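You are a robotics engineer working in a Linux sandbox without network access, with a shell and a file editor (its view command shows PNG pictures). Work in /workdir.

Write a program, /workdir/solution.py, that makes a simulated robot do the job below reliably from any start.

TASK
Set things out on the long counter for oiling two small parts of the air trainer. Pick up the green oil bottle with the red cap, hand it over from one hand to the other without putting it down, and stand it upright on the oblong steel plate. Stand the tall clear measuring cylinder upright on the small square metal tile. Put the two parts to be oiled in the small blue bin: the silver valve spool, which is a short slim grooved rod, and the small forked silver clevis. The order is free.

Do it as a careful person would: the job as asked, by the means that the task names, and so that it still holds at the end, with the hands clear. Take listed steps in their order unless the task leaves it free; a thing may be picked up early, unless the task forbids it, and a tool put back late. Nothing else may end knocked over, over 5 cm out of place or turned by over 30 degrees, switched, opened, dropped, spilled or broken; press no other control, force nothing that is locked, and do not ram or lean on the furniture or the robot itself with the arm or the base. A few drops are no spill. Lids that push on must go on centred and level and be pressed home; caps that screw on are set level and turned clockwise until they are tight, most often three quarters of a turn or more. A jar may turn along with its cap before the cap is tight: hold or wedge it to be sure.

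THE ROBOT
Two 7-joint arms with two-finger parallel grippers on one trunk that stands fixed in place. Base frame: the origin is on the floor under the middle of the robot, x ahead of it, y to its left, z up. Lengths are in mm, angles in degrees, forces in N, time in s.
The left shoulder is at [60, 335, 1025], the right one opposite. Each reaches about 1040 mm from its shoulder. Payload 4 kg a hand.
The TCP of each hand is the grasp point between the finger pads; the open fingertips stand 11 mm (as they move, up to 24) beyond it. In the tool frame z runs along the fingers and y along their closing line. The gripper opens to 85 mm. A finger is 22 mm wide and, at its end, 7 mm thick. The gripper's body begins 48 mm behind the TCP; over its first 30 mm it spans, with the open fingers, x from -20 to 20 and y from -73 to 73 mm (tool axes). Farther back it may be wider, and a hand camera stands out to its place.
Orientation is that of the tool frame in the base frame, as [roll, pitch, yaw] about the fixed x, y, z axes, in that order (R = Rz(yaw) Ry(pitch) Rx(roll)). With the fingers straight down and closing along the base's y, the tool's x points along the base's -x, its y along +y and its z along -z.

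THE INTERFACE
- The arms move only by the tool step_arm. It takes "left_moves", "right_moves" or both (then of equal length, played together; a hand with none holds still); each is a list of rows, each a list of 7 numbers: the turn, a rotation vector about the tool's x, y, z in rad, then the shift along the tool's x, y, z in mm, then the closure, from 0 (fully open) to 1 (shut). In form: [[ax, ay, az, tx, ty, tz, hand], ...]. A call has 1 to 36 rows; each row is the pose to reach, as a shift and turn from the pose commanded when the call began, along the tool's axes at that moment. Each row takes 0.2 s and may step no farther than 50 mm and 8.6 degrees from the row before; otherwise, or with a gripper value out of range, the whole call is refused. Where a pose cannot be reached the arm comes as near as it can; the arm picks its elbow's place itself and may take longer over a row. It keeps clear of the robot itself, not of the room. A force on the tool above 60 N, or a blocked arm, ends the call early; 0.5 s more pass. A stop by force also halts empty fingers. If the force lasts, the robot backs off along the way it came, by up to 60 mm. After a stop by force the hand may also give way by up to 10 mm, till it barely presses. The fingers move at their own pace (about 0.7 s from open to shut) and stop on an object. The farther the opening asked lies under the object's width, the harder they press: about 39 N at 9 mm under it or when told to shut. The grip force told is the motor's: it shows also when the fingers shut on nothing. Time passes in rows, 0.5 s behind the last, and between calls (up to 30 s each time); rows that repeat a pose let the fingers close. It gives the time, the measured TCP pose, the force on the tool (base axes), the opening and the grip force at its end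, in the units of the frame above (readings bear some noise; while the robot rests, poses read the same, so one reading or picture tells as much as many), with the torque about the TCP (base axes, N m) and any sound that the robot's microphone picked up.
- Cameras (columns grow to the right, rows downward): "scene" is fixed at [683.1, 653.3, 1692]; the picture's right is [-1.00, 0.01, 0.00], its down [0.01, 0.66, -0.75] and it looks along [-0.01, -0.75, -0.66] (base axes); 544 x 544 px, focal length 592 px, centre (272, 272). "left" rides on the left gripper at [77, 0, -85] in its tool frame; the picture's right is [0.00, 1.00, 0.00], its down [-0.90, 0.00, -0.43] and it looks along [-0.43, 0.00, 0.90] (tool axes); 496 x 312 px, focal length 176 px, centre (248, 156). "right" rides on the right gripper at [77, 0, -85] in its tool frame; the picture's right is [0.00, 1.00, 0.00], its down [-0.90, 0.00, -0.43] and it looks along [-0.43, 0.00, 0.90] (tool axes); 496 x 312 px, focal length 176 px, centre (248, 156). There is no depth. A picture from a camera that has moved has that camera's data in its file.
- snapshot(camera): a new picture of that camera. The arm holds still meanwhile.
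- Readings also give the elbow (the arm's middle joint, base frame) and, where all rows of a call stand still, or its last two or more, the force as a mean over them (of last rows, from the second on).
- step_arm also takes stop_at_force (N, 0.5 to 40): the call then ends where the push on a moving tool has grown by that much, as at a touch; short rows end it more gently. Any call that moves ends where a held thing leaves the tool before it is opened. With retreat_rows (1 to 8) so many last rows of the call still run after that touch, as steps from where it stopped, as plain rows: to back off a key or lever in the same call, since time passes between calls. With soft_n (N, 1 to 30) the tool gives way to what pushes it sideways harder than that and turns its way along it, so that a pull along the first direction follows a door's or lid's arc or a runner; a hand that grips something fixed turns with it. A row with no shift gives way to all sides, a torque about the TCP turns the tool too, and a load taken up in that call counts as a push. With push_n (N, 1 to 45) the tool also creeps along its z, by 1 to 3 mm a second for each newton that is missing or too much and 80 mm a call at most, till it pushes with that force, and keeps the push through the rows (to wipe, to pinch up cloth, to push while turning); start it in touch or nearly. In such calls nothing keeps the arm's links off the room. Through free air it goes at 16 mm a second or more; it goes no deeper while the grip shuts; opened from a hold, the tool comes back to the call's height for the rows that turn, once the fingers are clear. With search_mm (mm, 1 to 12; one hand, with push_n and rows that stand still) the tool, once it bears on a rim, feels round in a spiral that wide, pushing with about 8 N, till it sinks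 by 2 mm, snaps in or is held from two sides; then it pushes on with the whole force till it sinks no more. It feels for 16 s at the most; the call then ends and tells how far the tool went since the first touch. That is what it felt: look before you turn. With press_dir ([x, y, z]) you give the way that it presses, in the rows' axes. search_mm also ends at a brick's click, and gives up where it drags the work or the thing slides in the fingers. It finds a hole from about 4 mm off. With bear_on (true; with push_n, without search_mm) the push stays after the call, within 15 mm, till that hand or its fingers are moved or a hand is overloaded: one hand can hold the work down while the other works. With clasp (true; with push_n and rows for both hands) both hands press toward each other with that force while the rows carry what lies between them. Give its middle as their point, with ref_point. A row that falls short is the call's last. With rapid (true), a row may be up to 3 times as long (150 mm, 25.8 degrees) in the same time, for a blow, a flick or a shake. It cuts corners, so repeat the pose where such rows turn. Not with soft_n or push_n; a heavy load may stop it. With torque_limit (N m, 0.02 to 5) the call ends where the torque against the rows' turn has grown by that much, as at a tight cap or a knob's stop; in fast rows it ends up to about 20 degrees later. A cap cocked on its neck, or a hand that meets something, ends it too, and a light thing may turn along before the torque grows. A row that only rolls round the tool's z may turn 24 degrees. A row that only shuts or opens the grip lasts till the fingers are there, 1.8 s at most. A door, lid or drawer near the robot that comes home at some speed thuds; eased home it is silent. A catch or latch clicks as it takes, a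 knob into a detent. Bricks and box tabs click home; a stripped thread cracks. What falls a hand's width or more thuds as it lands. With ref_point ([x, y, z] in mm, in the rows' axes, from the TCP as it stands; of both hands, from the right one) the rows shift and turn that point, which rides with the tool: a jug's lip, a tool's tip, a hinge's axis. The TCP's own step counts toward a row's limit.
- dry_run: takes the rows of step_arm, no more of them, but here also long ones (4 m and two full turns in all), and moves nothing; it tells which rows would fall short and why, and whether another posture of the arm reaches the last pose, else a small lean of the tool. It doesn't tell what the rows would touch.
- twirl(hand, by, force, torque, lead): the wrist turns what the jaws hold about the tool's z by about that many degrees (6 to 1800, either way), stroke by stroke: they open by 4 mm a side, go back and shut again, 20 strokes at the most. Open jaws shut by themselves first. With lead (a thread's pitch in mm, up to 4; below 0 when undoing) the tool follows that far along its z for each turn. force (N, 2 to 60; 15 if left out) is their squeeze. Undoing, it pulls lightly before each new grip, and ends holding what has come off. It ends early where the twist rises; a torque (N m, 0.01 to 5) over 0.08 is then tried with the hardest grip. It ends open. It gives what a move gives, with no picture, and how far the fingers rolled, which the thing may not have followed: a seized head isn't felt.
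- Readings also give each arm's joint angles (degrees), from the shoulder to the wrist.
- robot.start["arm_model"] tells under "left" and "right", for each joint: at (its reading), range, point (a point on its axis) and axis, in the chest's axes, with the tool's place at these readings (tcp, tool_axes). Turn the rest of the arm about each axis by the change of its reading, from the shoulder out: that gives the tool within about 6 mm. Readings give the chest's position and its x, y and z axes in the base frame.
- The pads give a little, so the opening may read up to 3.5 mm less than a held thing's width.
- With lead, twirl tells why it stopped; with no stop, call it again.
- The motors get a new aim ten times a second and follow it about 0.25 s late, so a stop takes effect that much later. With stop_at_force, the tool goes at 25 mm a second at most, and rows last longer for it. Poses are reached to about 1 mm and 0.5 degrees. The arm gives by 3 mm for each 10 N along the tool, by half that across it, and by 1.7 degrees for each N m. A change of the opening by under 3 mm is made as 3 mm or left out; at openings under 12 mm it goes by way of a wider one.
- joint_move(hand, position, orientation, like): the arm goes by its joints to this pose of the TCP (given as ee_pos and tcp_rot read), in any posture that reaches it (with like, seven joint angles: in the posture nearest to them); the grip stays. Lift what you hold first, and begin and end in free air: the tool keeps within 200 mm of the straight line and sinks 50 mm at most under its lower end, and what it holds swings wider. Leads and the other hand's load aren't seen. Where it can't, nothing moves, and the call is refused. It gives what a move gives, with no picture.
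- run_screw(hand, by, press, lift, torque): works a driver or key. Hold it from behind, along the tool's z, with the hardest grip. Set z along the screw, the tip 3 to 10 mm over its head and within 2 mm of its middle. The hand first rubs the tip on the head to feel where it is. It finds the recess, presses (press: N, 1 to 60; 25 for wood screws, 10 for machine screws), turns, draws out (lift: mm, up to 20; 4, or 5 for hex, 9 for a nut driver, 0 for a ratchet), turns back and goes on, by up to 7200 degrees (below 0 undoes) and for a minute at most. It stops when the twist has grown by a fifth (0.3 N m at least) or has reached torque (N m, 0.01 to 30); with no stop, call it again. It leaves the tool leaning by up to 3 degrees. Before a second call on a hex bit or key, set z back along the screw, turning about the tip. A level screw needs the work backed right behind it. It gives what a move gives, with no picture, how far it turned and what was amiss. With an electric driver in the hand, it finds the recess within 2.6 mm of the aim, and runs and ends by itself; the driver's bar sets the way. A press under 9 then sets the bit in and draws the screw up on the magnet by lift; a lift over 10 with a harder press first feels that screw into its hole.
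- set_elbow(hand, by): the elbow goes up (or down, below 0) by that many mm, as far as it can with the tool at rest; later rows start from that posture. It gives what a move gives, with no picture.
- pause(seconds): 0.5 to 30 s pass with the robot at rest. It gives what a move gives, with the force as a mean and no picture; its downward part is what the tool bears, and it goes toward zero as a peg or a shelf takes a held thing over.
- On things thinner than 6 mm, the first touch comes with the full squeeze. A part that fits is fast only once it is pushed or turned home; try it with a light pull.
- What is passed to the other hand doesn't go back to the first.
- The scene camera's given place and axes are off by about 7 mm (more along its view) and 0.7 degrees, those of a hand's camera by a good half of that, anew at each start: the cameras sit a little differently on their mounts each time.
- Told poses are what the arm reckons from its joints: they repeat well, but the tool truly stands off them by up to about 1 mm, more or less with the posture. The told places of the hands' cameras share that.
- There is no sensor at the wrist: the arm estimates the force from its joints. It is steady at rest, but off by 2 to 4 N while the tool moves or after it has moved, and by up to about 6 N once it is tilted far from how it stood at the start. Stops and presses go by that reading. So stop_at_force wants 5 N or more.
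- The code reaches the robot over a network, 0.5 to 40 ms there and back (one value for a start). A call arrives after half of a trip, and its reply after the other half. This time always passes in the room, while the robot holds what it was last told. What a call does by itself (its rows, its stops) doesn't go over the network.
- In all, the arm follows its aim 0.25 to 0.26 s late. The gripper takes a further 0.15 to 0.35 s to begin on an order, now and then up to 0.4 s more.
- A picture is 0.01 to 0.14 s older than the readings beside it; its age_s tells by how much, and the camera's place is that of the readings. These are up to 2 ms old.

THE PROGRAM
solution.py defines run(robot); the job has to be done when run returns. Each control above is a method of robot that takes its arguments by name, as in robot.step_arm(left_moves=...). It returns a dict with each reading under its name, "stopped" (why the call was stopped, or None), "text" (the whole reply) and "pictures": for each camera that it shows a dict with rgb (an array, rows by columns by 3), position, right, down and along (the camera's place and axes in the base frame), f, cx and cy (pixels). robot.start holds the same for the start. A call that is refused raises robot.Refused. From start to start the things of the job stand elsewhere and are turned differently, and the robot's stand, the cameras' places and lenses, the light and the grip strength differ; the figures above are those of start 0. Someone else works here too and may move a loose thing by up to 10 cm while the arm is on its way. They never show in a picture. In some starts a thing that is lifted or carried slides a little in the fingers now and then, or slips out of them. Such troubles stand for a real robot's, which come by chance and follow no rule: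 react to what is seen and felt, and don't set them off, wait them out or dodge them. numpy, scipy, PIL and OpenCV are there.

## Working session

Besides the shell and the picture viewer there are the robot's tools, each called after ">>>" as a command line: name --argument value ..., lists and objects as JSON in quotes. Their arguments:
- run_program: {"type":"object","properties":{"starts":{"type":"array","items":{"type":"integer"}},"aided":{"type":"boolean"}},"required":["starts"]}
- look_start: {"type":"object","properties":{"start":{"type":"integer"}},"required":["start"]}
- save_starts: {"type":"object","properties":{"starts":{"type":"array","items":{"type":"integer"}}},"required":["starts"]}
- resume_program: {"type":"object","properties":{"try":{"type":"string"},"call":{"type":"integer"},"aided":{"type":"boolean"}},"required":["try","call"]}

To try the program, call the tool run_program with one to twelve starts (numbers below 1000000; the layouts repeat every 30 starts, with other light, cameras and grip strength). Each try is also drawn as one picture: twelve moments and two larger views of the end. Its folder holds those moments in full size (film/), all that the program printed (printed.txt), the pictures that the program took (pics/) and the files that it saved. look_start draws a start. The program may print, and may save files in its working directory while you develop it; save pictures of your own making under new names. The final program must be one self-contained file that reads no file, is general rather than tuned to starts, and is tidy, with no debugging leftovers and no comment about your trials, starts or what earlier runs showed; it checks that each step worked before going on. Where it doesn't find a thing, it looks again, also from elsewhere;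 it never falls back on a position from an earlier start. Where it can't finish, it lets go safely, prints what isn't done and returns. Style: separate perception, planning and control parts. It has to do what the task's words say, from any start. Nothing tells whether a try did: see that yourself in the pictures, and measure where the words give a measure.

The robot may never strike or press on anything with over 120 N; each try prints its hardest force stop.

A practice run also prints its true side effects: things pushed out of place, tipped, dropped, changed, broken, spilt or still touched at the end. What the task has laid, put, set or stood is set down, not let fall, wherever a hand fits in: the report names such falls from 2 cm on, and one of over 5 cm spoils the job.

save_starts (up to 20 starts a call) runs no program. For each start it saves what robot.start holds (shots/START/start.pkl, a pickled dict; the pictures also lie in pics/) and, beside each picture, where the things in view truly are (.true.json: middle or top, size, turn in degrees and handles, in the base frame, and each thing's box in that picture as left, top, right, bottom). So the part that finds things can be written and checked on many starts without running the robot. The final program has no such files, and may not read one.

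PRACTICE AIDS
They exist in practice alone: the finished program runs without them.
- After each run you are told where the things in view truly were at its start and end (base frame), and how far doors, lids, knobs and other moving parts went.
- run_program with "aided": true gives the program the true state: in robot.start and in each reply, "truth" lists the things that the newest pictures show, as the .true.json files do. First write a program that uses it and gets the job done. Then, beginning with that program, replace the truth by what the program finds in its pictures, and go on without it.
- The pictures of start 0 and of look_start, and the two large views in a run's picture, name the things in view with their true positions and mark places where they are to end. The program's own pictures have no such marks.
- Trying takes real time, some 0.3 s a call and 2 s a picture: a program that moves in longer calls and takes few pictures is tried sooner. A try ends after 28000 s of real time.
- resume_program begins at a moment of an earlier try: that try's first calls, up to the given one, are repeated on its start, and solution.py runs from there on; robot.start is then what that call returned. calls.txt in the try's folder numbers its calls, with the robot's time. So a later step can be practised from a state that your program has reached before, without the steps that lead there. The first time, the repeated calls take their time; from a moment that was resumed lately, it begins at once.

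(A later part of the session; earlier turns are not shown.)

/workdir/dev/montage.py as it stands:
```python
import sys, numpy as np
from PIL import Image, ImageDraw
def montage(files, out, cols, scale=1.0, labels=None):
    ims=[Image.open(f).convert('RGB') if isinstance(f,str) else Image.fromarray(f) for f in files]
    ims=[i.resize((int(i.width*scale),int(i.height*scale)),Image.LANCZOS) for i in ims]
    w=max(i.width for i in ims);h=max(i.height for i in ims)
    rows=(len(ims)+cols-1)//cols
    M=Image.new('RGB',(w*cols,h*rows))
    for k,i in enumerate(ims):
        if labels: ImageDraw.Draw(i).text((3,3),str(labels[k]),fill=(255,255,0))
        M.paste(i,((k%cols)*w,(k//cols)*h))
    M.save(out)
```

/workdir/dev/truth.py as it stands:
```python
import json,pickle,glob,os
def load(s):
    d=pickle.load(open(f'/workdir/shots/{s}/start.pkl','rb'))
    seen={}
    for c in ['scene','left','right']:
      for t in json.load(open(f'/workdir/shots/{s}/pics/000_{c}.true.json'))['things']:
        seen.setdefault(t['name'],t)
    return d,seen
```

View /workdir/dev/m0.png

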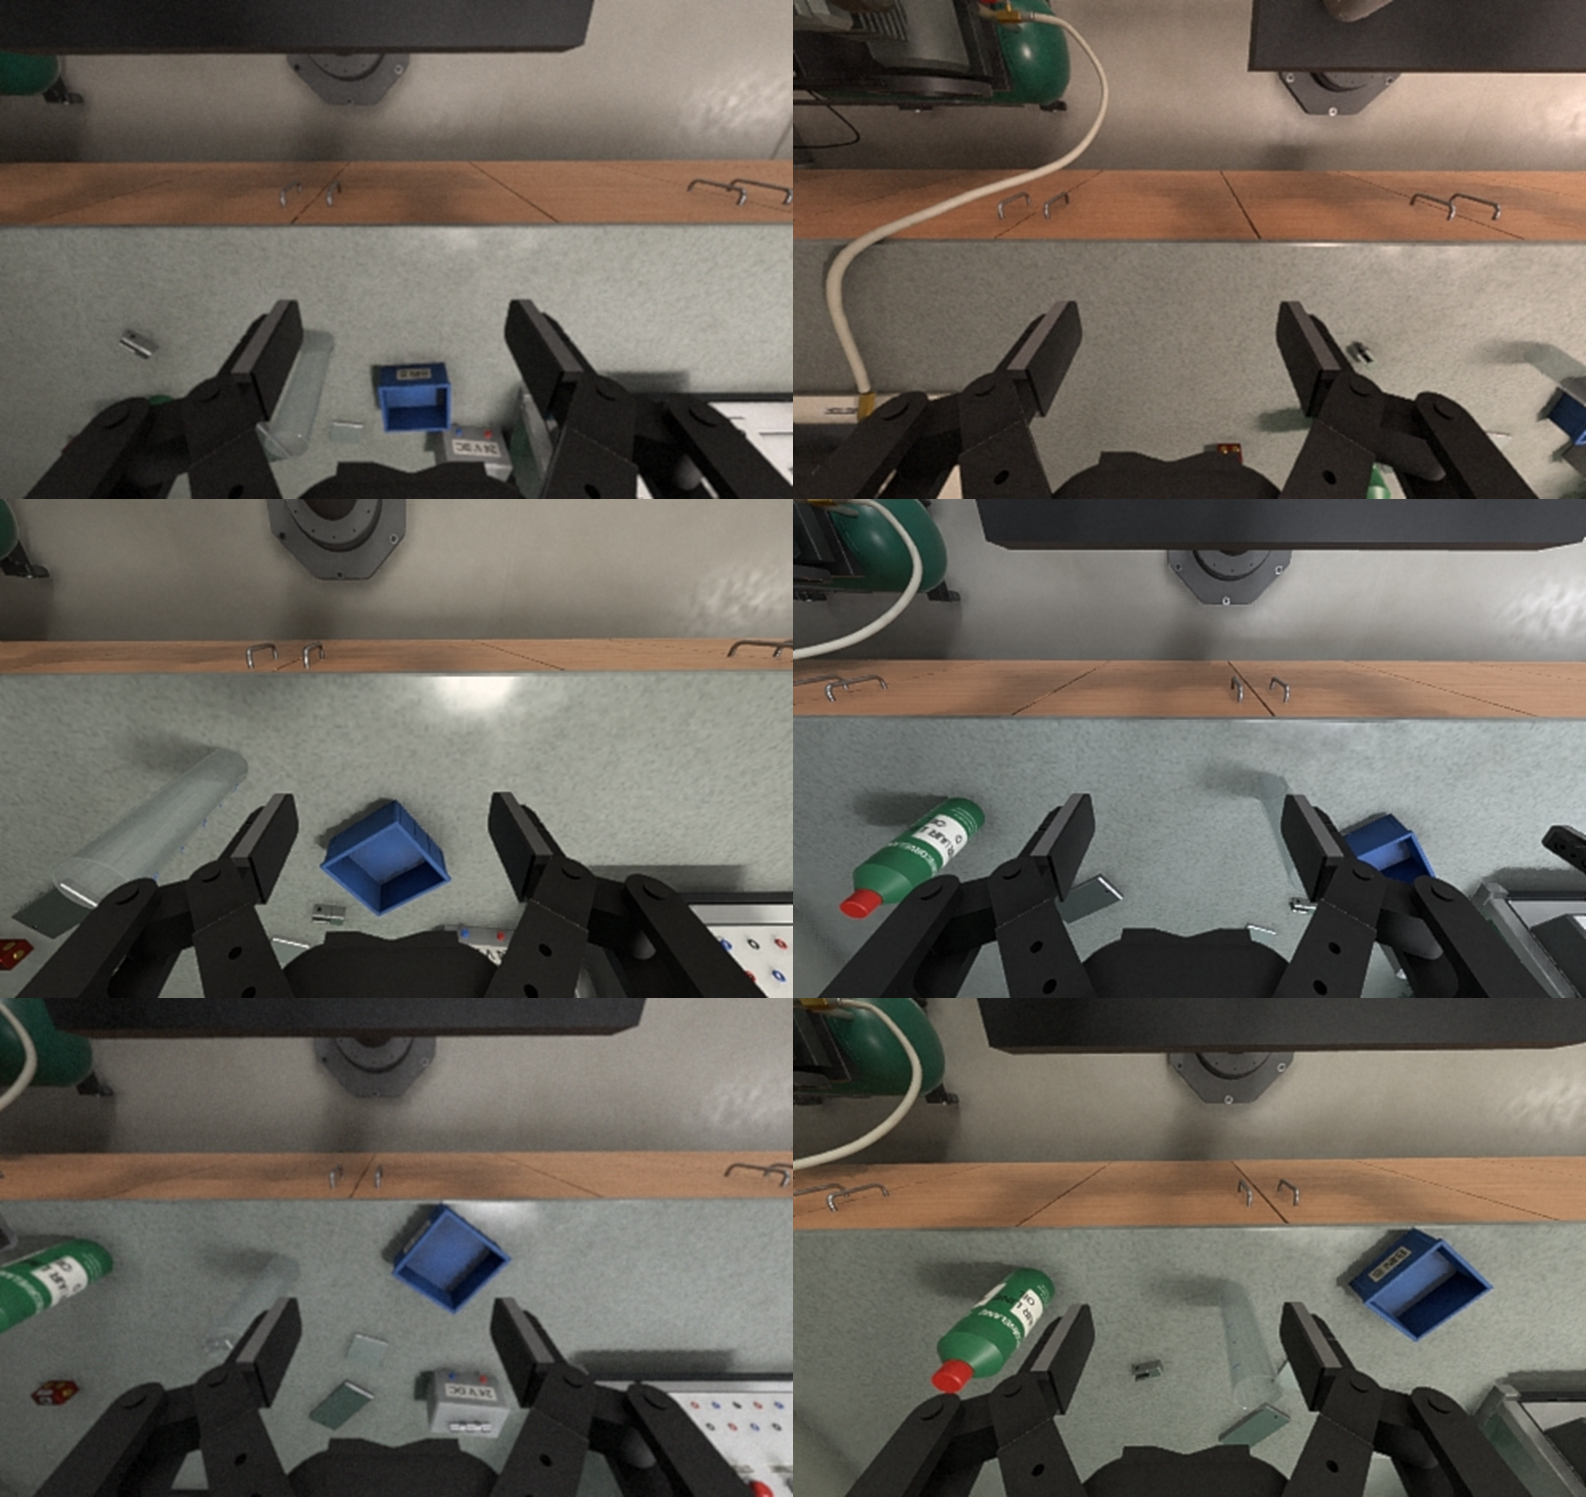

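```bash
cd /workdir/dev; cat > ortho.py <<'E'
import numpy as np, cv2
def project(p,X):
    d=X-np.asarray(p['position']); z=d@np.asarray(p['along'])
    return np.stack([p['cx']+p['f']*(d@np.asarray(p['right']))/z,p['cy']+p['f']*(d@np.asarray(p['down']))/z],-1),z
def ortho(p,z=900,xr=(300,1300),yr=(-1000,700),res=4):
    xs=np.arange(xr[1],xr[0],-res);ys=np.arange(yr[1],yr[0],-res)
    X=np.stack(np.broadcast_arrays(xs[:,None],ys[None,:],z),-1).astype(float)
    uv,d=project(p,X); uv[d<=0]=-10
    return cv2.remap(p['rgb'],(uv[...,0]-.5).astype('f4'),(uv[...,1]-.5).astype('f4'),cv2.INTER_LINEAR)
E
python3 -c "
from montage import *
from truth import *
from ortho import *
ims=[]
L=[1,2,4,5,9,12,14,17,0,11,13,16]
for s in L:
    d,_=load(s)
    o=ortho(d['pictures']['scene'],res=3.2).copy()
    for x in range(400,1300,200): cv2.line(o,(0,int((1300-x)/3.2)),(8,int((1300-x)/3.2)),(255,0,0))
    for y in range(-800,700,200): cv2.line(o,(int((700-y)/3.2),0),(int((700-y)/3.2),8 if y else 20),(255,0,0))
    ims.append(o)
montage(ims,'m0.png',3,1,L)
"
```

```text
(no output)
```

View /workdir/dev/m0.png

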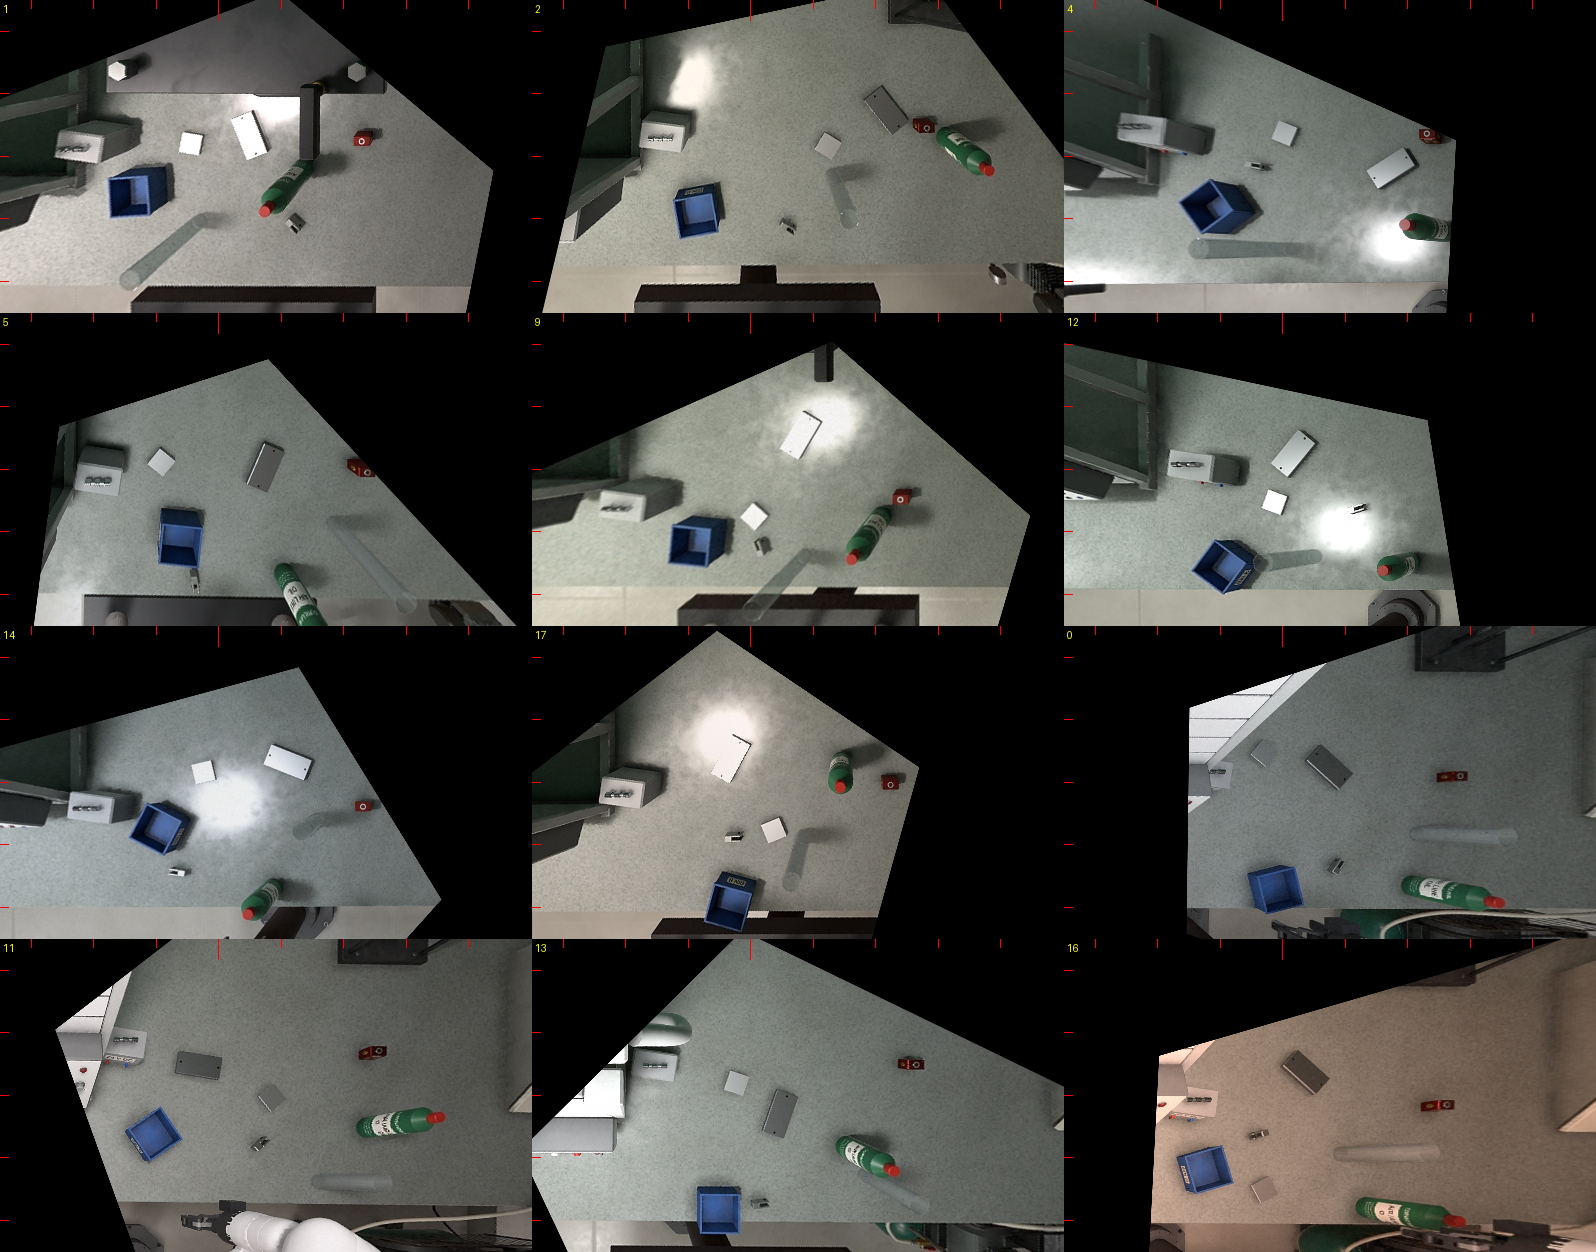

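```bash
cd /workdir; cat > dev/base.py <<'E'
import numpy as np, pickle, time
from scipy.spatial.transform import Rotation as Rot

def rpy(a): return Rot.from_euler('xyz', a, degrees=True).as_matrix()
def tool(yaw, pitch):
    """fingers point along heading yaw, pitch below horizontal, camera on top"""
    y,p=np.radians(yaw),np.radians(pitch)
    z=np.array([np.cos(y)*np.cos(p),np.sin(y)*np.cos(p),-np.sin(p)])
    x=np.array([np.cos(y)*np.sin(p),np.sin(y)*np.sin(p),np.cos(p)])
    return np.column_stack([x,np.cross(z,x),z])
class Bot:
    def __init__(s,robot):
        s.r=robot; s.last=robot.start; s.grip={'left':0.,'right':0.}; s.log=[]
    def pose(s,h): return np.array(s.last[h+'_ee_pos']),rpy(s.last[h+'_tcp_rot'])
    def rec(s,rep,tag=''):
        if 'left_ee_pos' in rep: s.last=rep
        s.log.append((tag,{k:v for k,v in rep.items() if k!='text'}))
        return rep
    def rows(s,h,p,R,step=40,turn=7,n=None):
        p0,R0=s.pose(h); d=R0.T@(np.array(p)-p0); w=Rot.from_matrix(R0.T@R).as_rotvec()
        n=n or int(max(1,np.ceil(np.linalg.norm(d)/step),np.ceil(np.degrees(np.linalg.norm(w))/turn)))
        return [[*(w*k/n),*(d*k/n),s.grip[h]] for k in range(1,n+1)]
    def move(s,tag='',step=40,turn=7,kw={},**goals):
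        n=max(len(s.rows(h,*g,step,turn)) for h,g in goals.items())
        return s.rec(s.r.step_arm(**{h+'_moves':[[float(v) for v in r] for r in s.rows(h,*g,n=n)] for h,g in goals.items()},**kw),tag)
    def save(s): pickle.dump(s.log,open('log.pkl','wb'))
E
cat dev/base.py > solution.py; cat >> solution.py <<'E'
def run(robot):
    b=Bot(robot); b.rec(robot.start,'start')
    print([m for m in dir(robot) if not m.startswith('_')])
    t=time.time()
    up={h:(np.array([*b.pose(h)[0][:2],1280]),b.pose(h)[1]) for h in ('left','right')}
    r=b.move('up',**up); print(r['text']); print(r.keys(), list(r['pictures']), time.time()-t); print(r.get('truth'))
    r=robot.dry_run(left_moves=b.rows('left',[500,200,1280],tool(0,70),n=1)); print(r)
    for h,y in (('right',-300),('left',150)):
        t=time.time()
        e=Rot.from_matrix(tool(0,65)).as_euler('xyz',degrees=True)
        r=b.rec(robot.joint_move(hand=h,position=[560,y,1250],orientation=list(e)),'jm'); print(r['text'],list(r.get('pictures',[])),time.time()-t)
    for c in ('scene','left','right'):
        t=time.time(); r=b.rec(robot.snapshot(camera=c),'snap'); print(r['text'],r.keys(),time.time()-t)
    for (x,yl,yr,z,p) in [(700,150,-300,1250,50),(800,100,-350,1200,40),(560,50,-450,1200,85)]:
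        t=time.time()
        r=b.move('s',left=([x,yl,z],tool(0,p)),right=([x,yr,z],tool(0,p))); print(r['text'],list(r['pictures']),time.time()-t)
    b.save()
E
```

```text
(no output)
```

>>> run_program --starts '[0]' --aided true

```text
start 0: the program ran to its end; ended at 27 s after 10 calls; force stops 0; side effects: none; picture: runs/002_start0/film.png
truly, at the start (base frame, mm): air tool oil can middle [477.0, -425.0, 985.0], turned 146.0 degrees; steel slide plate middle [858.0, -147.0, 906.0], turned -132.0 degrees; measuring cylinder middle [646.0, -442.0, 985.0], turned 151.0 degrees; polished metal tile middle [902.0, 62.0, 904.0], turned -130.0 degrees; valve spool middle [827.0, 270.0, 983.0], turned -90.0 degrees; bin blue top [473.0, 41.0, 903.0], turned 14.0 degrees; rod clevis middle [540.0, -170.0, 910.0], turned -34.0 degrees; parts bin middle [473.0, 41.0, 925.0], turned 14.0 degrees; power supply box middle [823.0, 271.0, 937.0], turned -98.0 degrees
truly, at the end (base frame, mm): air tool oil can middle [477.0, -425.0, 985.0], turned 146.0 degrees; steel slide plate middle [858.0, -147.0, 906.0], turned -132.0 degrees; measuring cylinder middle [646.0, -442.0, 985.0], turned 151.0 degrees; polished metal tile middle [902.0, 62.0, 904.0], turned -130.0 degrees; valve spool middle [827.0, 270.0, 983.0], turned -90.0 degrees; bin blue top [473.0, 41.0, 903.0], turned 14.0 degrees; rod clevis middle [540.0, -170.0, 910.0], turned -34.0 degrees; parts bin middle [473.0, 41.0, 925.0], turned 14.0 degrees; valve body middle [827.0, -530.0, 917.0], turned -90.0 degrees; counter reset button middle [703.0, 420.0, 1108.0], slid to -0.0 (shut 0.0, open 5.0); power supply box middle [823.0, 271.0, 937.0], turned -98.0 degrees
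truly, parts that move: counter reset button slides from 0 (shut) to 5 (open) mm: -0 at the start, -0 to -0 on the way, -0 at the end; relay box stop button slides from 0 (shut) to 5 (open) mm: -0 at the start, -0 to -0 on the way, -0 at the end
 0.3391563892364502
t: 21.2
left_ee_pos: [700.3, 150.3, 1250.4]
left_tcp_rot: [179.8, -40.0, 0.2]
left_contact_force: [1.5, 0.3, -0.1]
left_moment: [0.37, 0.12, 0.08]
left_opening: 85.1
left_grasp_force: 0.0
left_joint angles: [35.0, 24.6, 25.3, 52.2, -0.5, 66.3, -15.4]
left_elbow: [209.1, 233.0, 1405.8]
right_ee_pos: [700.0, -300.0, 1250.0]
right_tcp_rot: [179.9, -40.2, 0.0]
right_contact_force: [1.9, -1.9, -1.0]
right_moment: [0.09, 0.07, -0.13]
right_opening: 85.1
right_grasp_force: 0.2
right_joint angles: [-8.1, 19.7, -19.8, 59.5, 13.5, 62.1, -10.3]
right_elbow: [198.1, -354.9, 1422.2]
left joints allow a turn about the tool's z of: [200.0, -180.0]
right joints allow a turn about the tool's z of: [180.0, -200.0]
chest position: [-0.1, -0.1, 1024.8]
chest axes: [[1.0, 0.0, 0.0], [0.0, 1.0, 0.0], [0.0, 0.0, 1.0]] [] 1.3774654865264893
t: 23.4
left_ee_pos: [800.4, 100.5, 1200.4]
left_tcp_rot: [-179.9, -50.2, -0.1]
left_contact_force: [0.7, -2.2, -0.9]
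left_moment: [0.49, 0.06, 0.29]
left_opening: 85.1
left_grasp_force: 0.1
left_joint angles: [35.9, 35.5, 26.4, 50.9, 1.1, 48.4, -21.0]
left_elbow: [263.1, 190.0, 1366.0]
right_ee_pos: [800.0, -350.1, 1200.8]
right_tcp_rot: [-179.9, -50.0, -0.1]
right_contact_force: [1.4, -0.7, -0.7]
right_moment: [0.02, 0.24, -0.28]
right_opening: 85.1
right_grasp_force: 0.0
right_joint angles: [-12.6, 28.0, -18.7, 62.9, 13.3, 40.6, -6.1]
right_elbow: [250.0, -378.0, 1397.2]
left joints allow a turn about the tool's z of: [210.0, -180.0]
right joints allow a turn about the tool's z of: [200.0, -200.0]
chest position: [-0.1, -0.1, 1024.8]
chest axes: [[1.0, 0.0, 0.0], [0.0, 1.0, 0.0], [0.0, 0.0, 1.0]] [] 1.7846789360046387
t: 26.7
left_ee_pos: [558.4, 50.8, 1198.8]
left_tcp_rot: [179.9, -5.3, 0.0]
left_contact_force: [1.2, -0.4, 0.6]
left_moment: [0.25, 0.04, 0.04]
left_opening: 85.1
left_grasp_force: 0.1
left_joint angles: [30.9, 42.0, 2.9, 15.2, 0.6, 118.1, -28.6]
left_elbow: [304.8, 190.1, 1336.8]
right_ee_pos: [561.0, -450.7, 1199.0]
right_tcp_rot: [-179.8, -4.9, 0.3]
right_contact_force: [1.2, -0.7, 1.2]
right_moment: [0.09, 0.17, 0.11]
right_opening: 85.1
right_grasp_force: 0.1
right_joint angles: [-21.9, 28.7, -17.8, 41.5, 8.0, 105.9, 9.4]
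right_elbow: [244.0, -410.1, 1395.0]
left joints allow a turn about the tool's z of: [0.0, 0.0]
right joints allow a turn about the tool's z of: [200.0, -180.0]
chest position: [-0.1, -0.1, 1024.8]
chest axes: [[1.0, 0.0, 0.0], [0.0, 1.0, 0.0], [0.0, 0.0, 1.0]] [] 2.2164881229400635
```

```bash
cd /workdir; ls -R runs/002_start0 | head -40; cat runs/002_start0/calls.txt | cut -c1-200; grep -v -E "^(left|right)_(tcp|con|mom|open|grasp|elbow)|^chest" runs/002_start0/printed.txt | cut -c1-900 | head -70
```

```text
runs/002_start0:
calls.txt
film
film.png
log.pkl
pics
printed.txt
solution.py

runs/002_start0/film:
00_0s.png
01_0s.png
02_10s.png
03_10s.png
04_19s.png
05_19s.png
06_19s.png
07_19s.png
08_27s.png
09_27s.png
10_27s.png
11_27s.png

runs/002_start0/pics:
000_left.json
000_left.png
000_right.json
000_right.png
000_scene.json
000_scene.png
007_scene.json
007_scene.png
008_left.json
008_left.png
009_right.json
009_right.png
1 2.9 s step_arm
2 2.9 s dry_run
3 9.6 s joint_move
4 19.0 s joint_move
5 19.0 s snapshot
6 19.1 s snapshot
7 19.1 s snapshot
8 21.2 s step_arm
9 23.4 s step_arm
10 26.7 s step_arm
['Refused', 'start']
t: 2.9
left_ee_pos: [437.2, 140.5, 1257.5]
left_joint angles: [26.1, 19.9, -0.9, 42.2, 0.6, 117.7, 153.3]
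left hand out of reach, approached as far as the arm can: row 5 (row 5: joint 6 at its end (1 is at the shoulder); short by 22.0 mm and 0.0 degrees)
right_ee_pos: [271.2, -608.5, 1277.5]
right_joint angles: [-53.5, 9.6, -0.6, 52.5, 0.1, 117.5, -127.0]
left joints allow a turn about the tool's z of: [20.0, -330.0]
right joints allow a turn about the tool's z of: [0.0, 0.0]
dict_keys(['stopped', 'text', 't', 'left_ee_pos', 'left_tcp_rot', 'left_contact_force', 'left_moment', 'left_opening', 'left_grasp_force', 'left_joint angles', 'left_elbow', 'left hand out of reach, approached as far as the arm can', 'right_ee_pos', 'right_tcp_rot', 'right_contact_force', 'right_moment', 'right_opening', 'right_grasp_force', 'right_joint angles', 'right_elbow', "left joints allow a turn about the tool's z of", "right joints allow a turn about the tool's z of", 'chest position', 'chest axes', 'truth', 'pictures']) [] 1.9361350536346436
[{'name': 'air tool oil can', 'centre': [477.0, -425.0, 985.0], 'size': [67.0, 67.0, 170.0], 'yaw': 146.0, 'tilt': 0, 'foot_top_z': [900.0, 1070.0]}, {'name': 'steel slide plate', 'centre': [858.0, -147.0, 906.0], 'size': [140.0, 70.0, 12.0], 'yaw': -132.0, 'tilt': 0, 'foot_top_z': [900.0, 912.0]}, {'name': 'measuring cylinder', 'centre': [646.0, -442.0, 985.0], 'size': [52.0, 51.0, 170.0], 'yaw': 151.0, 'tilt': 0, 'foot_top_z': [900.0, 1070.0]}, {'name': 'polished metal tile', 'centre': [902.0, 62.0, 904.0], 'size': [64.0, 64.0, 9.0], 'yaw': -130.0, 'tilt': 0, 'foot_top_z': [900.0, 909.0]}, {'name': 'valve spool', 'centre': [827.0, 270.0, 983.0], 'size': [70.0, 16.0, 16.0], 'yaw': -90.0, 'tilt': 0, 'foot_top_z': [975.0, 991.0]}, {'name': 'bin blue', 'top': [473.0, 41.0, 903.0], 'size': [105.0, 105.0], 'yaw': 14.0}, {'name': 'rod clevis', 'centre': [540.0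, -170.0, 910.0], 'size': [51.0, 
{'stopped': None, 'text': 'left hand would fall short: row 1 (row 1: joint 6 at its end (1 is at the shoulder); short by 85.0 mm and 169.0 degrees; another posture of the arm reaches the last pose)', 'left hand would fall short': 'row 1 (row 1: joint 6 at its end (1 is at the shoulder); short by 85.0 mm and 169.0 degrees; another posture of the arm reaches the last pose)', 'truth': [{'name': 'air tool oil can', 'centre': [477.0, -425.0, 985.0], 'size': [67.0, 67.0, 170.0], 'yaw': 146.0, 'tilt': 0, 'foot_top_z': [900.0, 1070.0]}, {'name': 'steel slide plate', 'centre': [858.0, -147.0, 906.0], 'size': [140.0, 70.0, 12.0], 'yaw': -132.0, 'tilt': 0, 'foot_top_z': [900.0, 912.0]}, {'name': 'measuring cylinder', 'centre': [646.0, -442.0, 985.0], 'size': [52.0, 51.0, 170.0], 'yaw': 151.0, 'tilt': 0, 'foot_top_z': [900.0, 1070.0]}, {'name': 'polished metal tile', 'centre': [902.0, 62.0, 904.0], 
t: 9.6
left_ee_pos: [437.2, 140.5, 1257.5]
left_joint angles: [26.1, 19.9, -1.0, 42.2, 0.6, 117.7, 153.3]
right_ee_pos: [560.0, -299.7, 1250.3]
right_joint angles: [-11.8, 10.9, -21.9, 62.8, 7.7, 82.5, -8.3]
t: 19.0
left_ee_pos: [559.6, 150.1, 1250.2]
left_joint angles: [41.8, 15.9, 25.3, 56.3, 1.2, 85.7, -18.4]
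right_ee_pos: [560.0, -299.8, 1250.3]
right_joint angles: [-11.8, 10.9, -21.9, 62.8, 7.7, 82.6, -8.3]
taken dict_keys(['stopped', 'text', 'taken', 'truth', 'pictures']) 0.7141211032867432
taken dict_keys(['stopped', 'text', 'taken', 'truth', 'pictures']) 0.29773426055908203
taken dict_keys(['stopped', 'text', 'taken', 'truth', 'pictures']) 0.3391563892364502
t: 21.2
left_ee_pos: [700.3, 150.3, 1250.4]
left_joint angles: [35.0, 24.6, 25.3, 52.2, -0.5, 66.3, -15.4]
right_ee_pos: [700.0, -300.0, 1250.0]
right_joint angles: [-8.1, 19.7, -19.8, 59.5, 13.5, 62.1, -10.3]
left joints allow a turn about the tool's z of: [200.0, -180.0]
right joints allow a turn about the tool's z of: [180.0, -200.0]
t: 23.4
left_ee_pos: [800.4, 100.5, 1200.4]
left_joint angles: [35.9, 35.5, 26.4, 50.9, 1.1, 48.4, -21.0]
right_ee_pos: [800.0, -350.1, 1200.8]
right_joint angles: [-12.6, 28.0, -18.7, 62.9, 13.3, 40.6, -6.1]
left joints allow a turn about the tool's z of: [210.0, -180.0]
right joints allow a turn about the tool's z of: [200.0, -200.0]
t: 26.7
left_ee_pos: [558.4, 50.8, 1198.8]
left_joint angles: [30.9, 42.0, 2.9, 15.2, 0.6, 118.1, -28.6]
right_ee_pos: [561.0, -450.7, 1199.0]
right_joint angles: [-21.9, 28.7, -17.8, 41.5, 8.0, 105.9, 9.4]
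left joints allow a turn about the tool's z of: [0.0, 0.0]
right joints allow a turn about the tool's z of: [200.0, -180.0]
```

View /workdir/runs/002_start0/film.png

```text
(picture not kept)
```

```bash
cd /workdir/dev; python3 -c "
from montage import *
montage(['../runs/002_start0/pics/008_left.png','../runs/002_start0/pics/009_right.png'],'m0.png',1,2.4)
"
```

```text
(no output)
```

View /workdir/dev/m0.png

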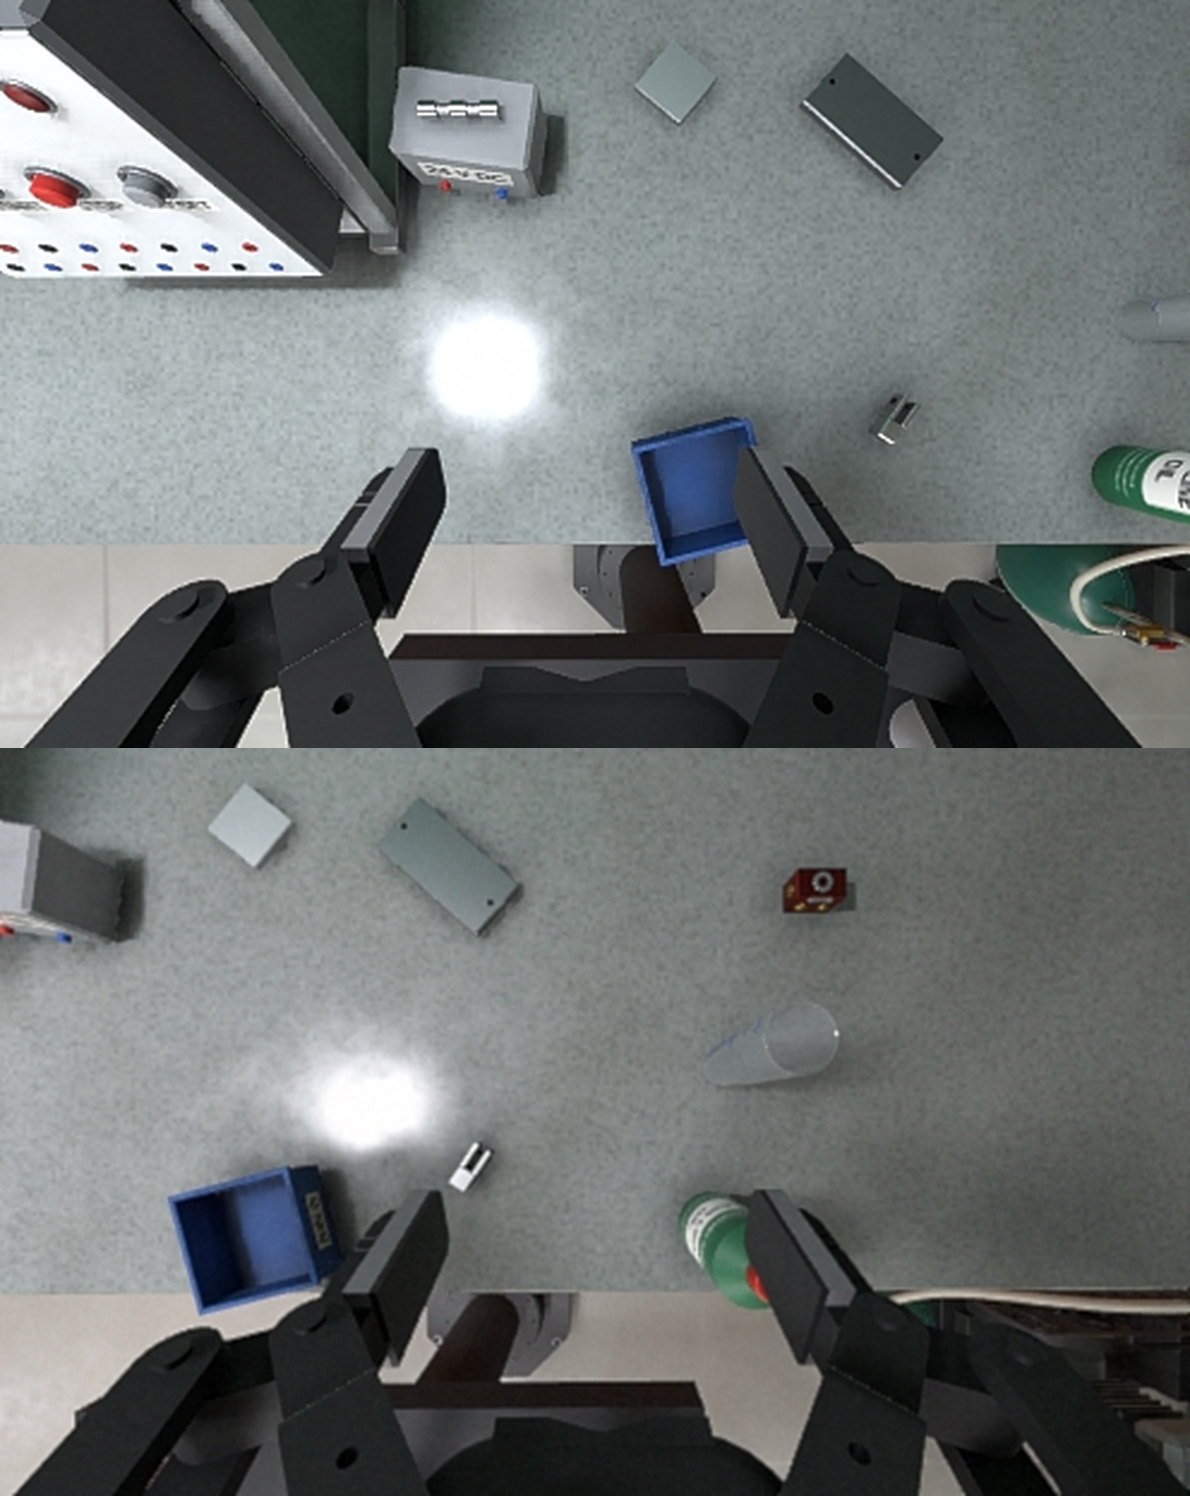

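```bash
cd /workdir; cat dev/base.py > solution.py; cat >> solution.py <<'E'
def run(robot):
    b=Bot(robot); b.rec(robot.start,'start')
    def jm(h,p,R):
        e=Rot.from_matrix(R).as_euler('xyz',degrees=True)
        b.rec(robot.joint_move(hand=h,position=list(map(float,p)),orientation=list(e)),'jm')
    def snap(c,tag):
        r=robot.snapshot(camera=c); r['state']={k:v for k,v in b.last.items() if k not in('pictures','text','truth')}; b.rec(r,tag)
    def mv(**k):
        r=b.move('m',**k); print([l for l in r['text'].split('\n') if 'reach' in l or 'joint ang' in l or 'ee_pos' in l], r['stopped'])
    mv(**{h:(np.array([*b.pose(h)[0][:2],1220]),b.pose(h)[1]) for h in ('left','right')})
    jm('right',[560,-300,1250],tool(0,65)); jm('left',[560,150,1250],tool(0,65))
    # look at the left gripper with the right camera
    mv(left=([700,120,1250],tool(0,30)))
    mv(right=([600,-150,1250],tool(45,20)))
    mv(right=([600,-60,1280],tool(85,0))); snap('right','g1')
    mv(left=([700,120,1330],tool(0,0))); snap('right','g2')
    mv(left=([700,120,1330],tool(0,0)@Rot.from_euler('z',90,degrees=True).as_matrix())); snap('right','g3')
    mv(left=([700,120,1330],tool(0,0)@Rot.from_euler('z',-90,degrees=True).as_matrix())); snap('right','g4')
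    mv(left=([700,150,1300],tool(0,30)),right=([600,-250,1250],tool(45,20)))
    mv(right=([560,-300,1250],tool(0,65)))
    # spool
    mv(left=([790,250,1050],tool(-5,60))); snap('left','spool'); 
    mv(left=([815,270,1010],tool(0,60))); snap('left','spool'); 
    mv(left=([700,150,1150],tool(-10,60)))
    mv(left=([850,62,980],tool(-20,55))); snap('left','tile')
    mv(left=([600,0,1150],tool(-30,65)))
    mv(left=([520,-150,960],tool(-45,70))); snap('left','clevis')
    mv(left=([500,-150,1000],tool(-45,45))); snap('left','clevis')
    mv(left=([450,-150,1150],tool(-60,30)),right=([560,-600,1300],tool(0,65)))
    mv(left=([440,-280,1000],tool(-75,10))); snap('left','bottle')
    mv(left=([460,-280,1150],tool(-75,10)))
    mv(left=([590,-340,1150],tool(-55,15)))
    mv(left=([590,-350,1020],tool(-55,15))); snap('left','cyl')
    mv(left=([590,-340,1150],tool(-55,15)))
    b.save()
E
```

```text
(no output)
```

>>> run_program --starts '[0]' --aided true

```text
start 0: the program ran to its end; ended at 55 s after 35 calls; force stops 0; side effects: bin blue was pushed out of place; bin blue is still touched; picture: runs/003_start0/film.png
truly, at the start (base frame, mm): air tool oil can middle [477.0, -425.0, 985.0], turned 146.0 degrees; steel slide plate middle [858.0, -147.0, 906.0], turned -132.0 degrees; measuring cylinder middle [646.0, -442.0, 985.0], turned 151.0 degrees; polished metal tile middle [902.0, 62.0, 904.0], turned -130.0 degrees; valve spool middle [827.0, 270.0, 983.0], turned -90.0 degrees; bin blue top [473.0, 41.0, 903.0], turned 14.0 degrees; rod clevis middle [540.0, -170.0, 910.0], turned -34.0 degrees; parts bin middle [473.0, 41.0, 925.0], turned 14.0 degrees; power supply box middle [823.0, 271.0, 937.0], turned -98.0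 degrees
truly, at the end (base frame, mm): air tool oil can middle [477.0, -425.0, 985.0], turned 146.0 degrees; steel slide plate middle [858.0, -147.0, 906.0], turned -132.0 degrees; measuring cylinder middle [646.0, -442.0, 985.0], turned 151.0 degrees; polished metal tile middle [902.0, 62.0, 904.0], turned -130.0 degrees; valve spool middle [827.0, 270.0, 983.0], turned -90.0 degrees; bin blue top [445.0, -13.0, 919.0], turned 22.0 degrees; rod clevis middle [540.0, -170.0, 910.0], turned -34.0 degrees; parts bin middle [438.0, -12.0, 940.0], turned 22.0 degrees
truly, parts that move: counter reset button slides from 0 (shut) to 5 (open) mm: -0 at the start, -0 to -0 on the way, -0 at the end
_ee_pos: [743.0, 44.6, 1080.9]', 'left_joint angles: [28.8, 88.8, 175.4, 65.9, 10.6, -117.5, 175.4]', 'left hand out of reach, approached as far as the arm can: row 1 (row 1: joint 3, 6, 7 at its end (1 is at the shoulder); short by 35.0 mm and 5.0 degrees)', 'right_ee_pos: [559.4, -329.6, 1255.0]', 'right_joint angles: [-14.1, 10.5, -18.9, 62.2, 5.0, 83.0, -3.1]'] None
['left_ee_pos: [741.4, 40.5, 1079.4]', 'left_joint angles: [29.1, 89.4, 175.2, 67.0, 10.4, -117.4, 175.5]', 'left hand out of reach, approached as far as the arm can: row 1 (row 1: joint 3, 6, 7 at its end (1 is at the shoulder); short by 33.0 mm and 5.0 degrees)', 'right_ee_pos: [559.4, -329.4, 1255.1]', 'right_joint angles: [-14.0, 10.5, -18.9, 62.2, 5.1, 83.0, -3.3]'] None
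['left_ee_pos: [736.7, 32.0, 1081.5]', 'left_joint angles: [29.7, 89.9, 175.0, 68.6, 9.8, -117.4, 175.6]', 'left hand out of reach, approached as far as the arm can: row 1 (row 1: joint 3, 6, 7 at its end (1 is at the shoulder); short by 30.0 mm and 5.0 degrees)', 'right_ee_pos: [559.5, -329.5, 1255.0]', 'right_joint angles: [-14.0, 10.5, -18.9, 62.2, 5.1, 83.0, -3.3]'] None
['left_ee_pos: [664.9, -137.8, 1153.2]', 'left_joint angles: [42.3, 92.5, 175.6, 78.7, 4.6, -106.3, 175.0]', 'left hand out of reach, approached as far as the arm can: row 6 (row 6: joint 3, 7 at its end (1 is at the shoulder); short by 10.0 mm and 3.0 degrees)', 'right_ee_pos: [559.5, -329.5, 1255.0]', 'right_joint angles: [-14.0, 10.5, -18.9, 62.2, 5.1, 83.0, -3.3]'] stopped in row 7 (left hand): the arm was blocked (forearm on something outside); the commanded pose is now the measured one
['left_ee_pos: [657.5, -156.7, 1161.0]', 'left_joint angles: [43.5, 93.7, 175.8, 80.2, 3.8, -103.3, 175.2]', 'left hand out of reach, approached as far as the arm can: row 3 (row 3: joint 3, 7 at its end (1 is at the shoulder); short by 23.0 mm and 4.0 degrees)', 'right_ee_pos: [559.1, -330.0, 1254.9]', 'right_joint angles: [-14.1, 10.5, -18.9, 62.2, 5.1, 83.0, -3.3]'] stopped in row 3 (left hand): the arm was blocked (forearm on something outside); the commanded pose is now the measured one
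['left_ee_pos: [632.6, -211.4, 1177.9]', 'left_joint angles: [48.0, 94.9, 175.6, 80.2, 4.2, -96.6, 175.1]', 'left hand out of reach, approached as far as the arm can: row 2 (row 2: joint 3, 7 at its end (1 is at the shoulder); short by 17.0 mm and 4.0 degrees)', 'right_ee_pos: [558.1, -329.4, 1255.5]', 'right_joint angles: [-14.0, 10.5, -18.9, 62.2, 5.1, 83.0, -3.3]'] None
```

```bash
cd /workdir/dev; python3 -c "
import pickle,numpy as np
from montage import *
L=pickle.load(open('../runs/003_start0/log.pkl','rb'))
for t,r in L:
    if 'left_ee_pos' in r: print(t,r['left_ee_pos'],r['left_joint angles'],r['left_elbow'],[v[:70] for k,v in r.items() if 'reach' in k])
S=[(t,list(r['pictures'].values())[0]['rgb']) for t,r in L if 'state' in r]
montage([s[1] for s in S[:4]],'m0.png',2,1.6,[s[0] for s in S])
"
```

```text
start [437.6, 140.5, 1113.0] [5.3, 17.4, -30.3, 75.9, 8.7, 89.0, 145.3] [183.0, 325.0, 1427.0] []
m [437.8, 140.5, 1219.6] [9.0, 19.7, -30.6, 52.9, 10.4, 109.6, 145.4] [198.0, 314.1, 1422.0] []
jm [437.5, 140.6, 1219.6] [9.1, 19.7, -30.6, 52.8, 10.5, 109.7, 145.4] [198.0, 314.1, 1422.0] []
jm [559.8, 150.6, 1250.2] [40.8, 15.9, 23.8, 56.2, 1.6, 85.7, -18.6] [153.0, 258.1, 1429.0] []
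m [699.6, 119.2, 1250.9] [53.0, 16.7, 33.3, 79.7, 24.7, 32.4, -40.1] [140.2, 235.0, 1427.0] []
m [699.6, 119.6, 1250.6] [53.1, 16.6, 33.4, 79.9, 24.8, 32.2, -40.2] [139.0, 235.1, 1427.0] []
m [699.5, 119.6, 1250.6] [53.1, 16.6, 33.4, 79.9, 24.8, 32.2, -40.3] [139.0, 235.1, 1427.0] []
m [702.0, 121.0, 1330.1] [87.5, 39.6, 96.5, 97.7, 42.6, -12.4, -81.7] [85.2, 57.8, 1345.1] []
m [698.4, 119.4, 1329.3] [82.2, 57.9, 115.8, 98.2, 64.1, -33.3, -31.4] [122.9, -23.8, 1243.0] []
m [700.7, 119.6, 1330.5] [57.1, 84.8, 153.2, 96.9, 53.2, -74.7, 115.5] [302.0, -13.1, 1059.9] []
m [701.1, 146.9, 1302.9] [32.0, 74.7, 175.2, 75.2, 33.0, -116.1, 175.6] [414.1, 130.0, 1136.0] ['row 14 (row 14: joint 3, 6, 7 at its end (1 is at the shoulder); short']
m [701.8, 146.5, 1302.8] [32.0, 74.6, 175.1, 75.1, 32.9, -116.0, 175.5] [414.1, 130.0, 1136.0] []
m [709.8, 154.7, 1282.7] [29.9, 75.7, 175.3, 74.6, 30.4, -117.5, 175.2] [423.0, 142.9, 1127.9] ['row 1 (row 1: joint 3, 6, 7 at its end (1 is at the shoulder); short b']
m [715.2, 157.2, 1274.0] [29.4, 76.3, 174.7, 74.3, 30.1, -117.4, 175.4] [425.1, 145.1, 1124.2] ['row 1 (row 1: joint 3, 6, 7 at its end (1 is at the shoulder); short b']
m [716.1, 156.2, 1272.2] [29.5, 76.3, 174.9, 73.7, 30.2, -117.4, 175.4] [425.1, 145.1, 1124.2] ['row 1 (row 1: joint 3, 6, 7 at its end (1 is at the shoulder); short b']
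m [801.5, 94.0, 1088.9] [24.0, 88.5, 175.3, 61.5, 11.3, -109.0, 175.3] [452.1, 175.0, 1035.0] ['row 6 (row 6: joint 3, 7 at its end (1 is at the shoulder); short by 1']
m [776.7, 80.1, 1095.8] [25.4, 87.0, 175.0, 61.8, 11.0, -113.3, 175.5] [447.0, 166.2, 1045.9] ['row 1 (row 1: joint 3, 7 at its end (1 is at the shoulder); short by 1']
m [751.5, 54.3, 1083.2] [27.9, 88.2, 175.2, 64.4, 10.8, -116.7, 175.3] [440.2, 149.0, 1037.1] ['row 2 (row 2: joint 3, 6, 7 at its end (1 is at the shoulder); short b']
m [744.3, 46.1, 1080.3] [28.6, 88.8, 175.3, 65.7, 10.6, -117.4, 175.5] [438.0, 143.9, 1033.1] ['row 1 (row 1: joint 3, 6, 7 at its end (1 is at the shoulder); short b']
m [743.0, 44.6, 1080.9] [28.8, 88.8, 175.4, 65.9, 10.6, -117.5, 175.4] [437.2, 143.1, 1033.0] ['row 1 (row 1: joint 3, 6, 7 at its end (1 is at the shoulder); short b']
m [741.4, 40.5, 1079.4] [29.1, 89.4, 175.2, 67.0, 10.4, -117.4, 175.5] [436.0, 141.0, 1028.9] ['row 1 (row 1: joint 3, 6, 7 at its end (1 is at the shoulder); short b']
m [736.7, 32.0, 1081.5] [29.7, 89.9, 175.0, 68.6, 9.8, -117.4, 175.6] [434.0, 136.9, 1024.8] ['row 1 (row 1: joint 3, 6, 7 at its end (1 is at the shoulder); short b']
m [664.9, -137.8, 1153.2] [42.3, 92.5, 175.6, 78.7, 4.6, -106.3, 175.0] [383.0, 60.0, 1006.1] ['row 6 (row 6: joint 3, 7 at its end (1 is at the shoulder); short by 1']
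m [657.5, -156.7, 1161.0] [43.5, 93.7, 175.8, 80.2, 3.8, -103.3, 175.2] [376.9, 54.1, 997.1] ['row 3 (row 3: joint 3, 7 at its end (1 is at the shoulder); short by 2']
m [632.6, -211.4, 1177.9] [48.0, 94.9, 175.6, 80.2, 4.2, -96.6, 175.1] [354.1, 30.0, 988.0] ['row 2 (row 2: joint 3, 7 at its end (1 is at the shoulder); short by 1']
```

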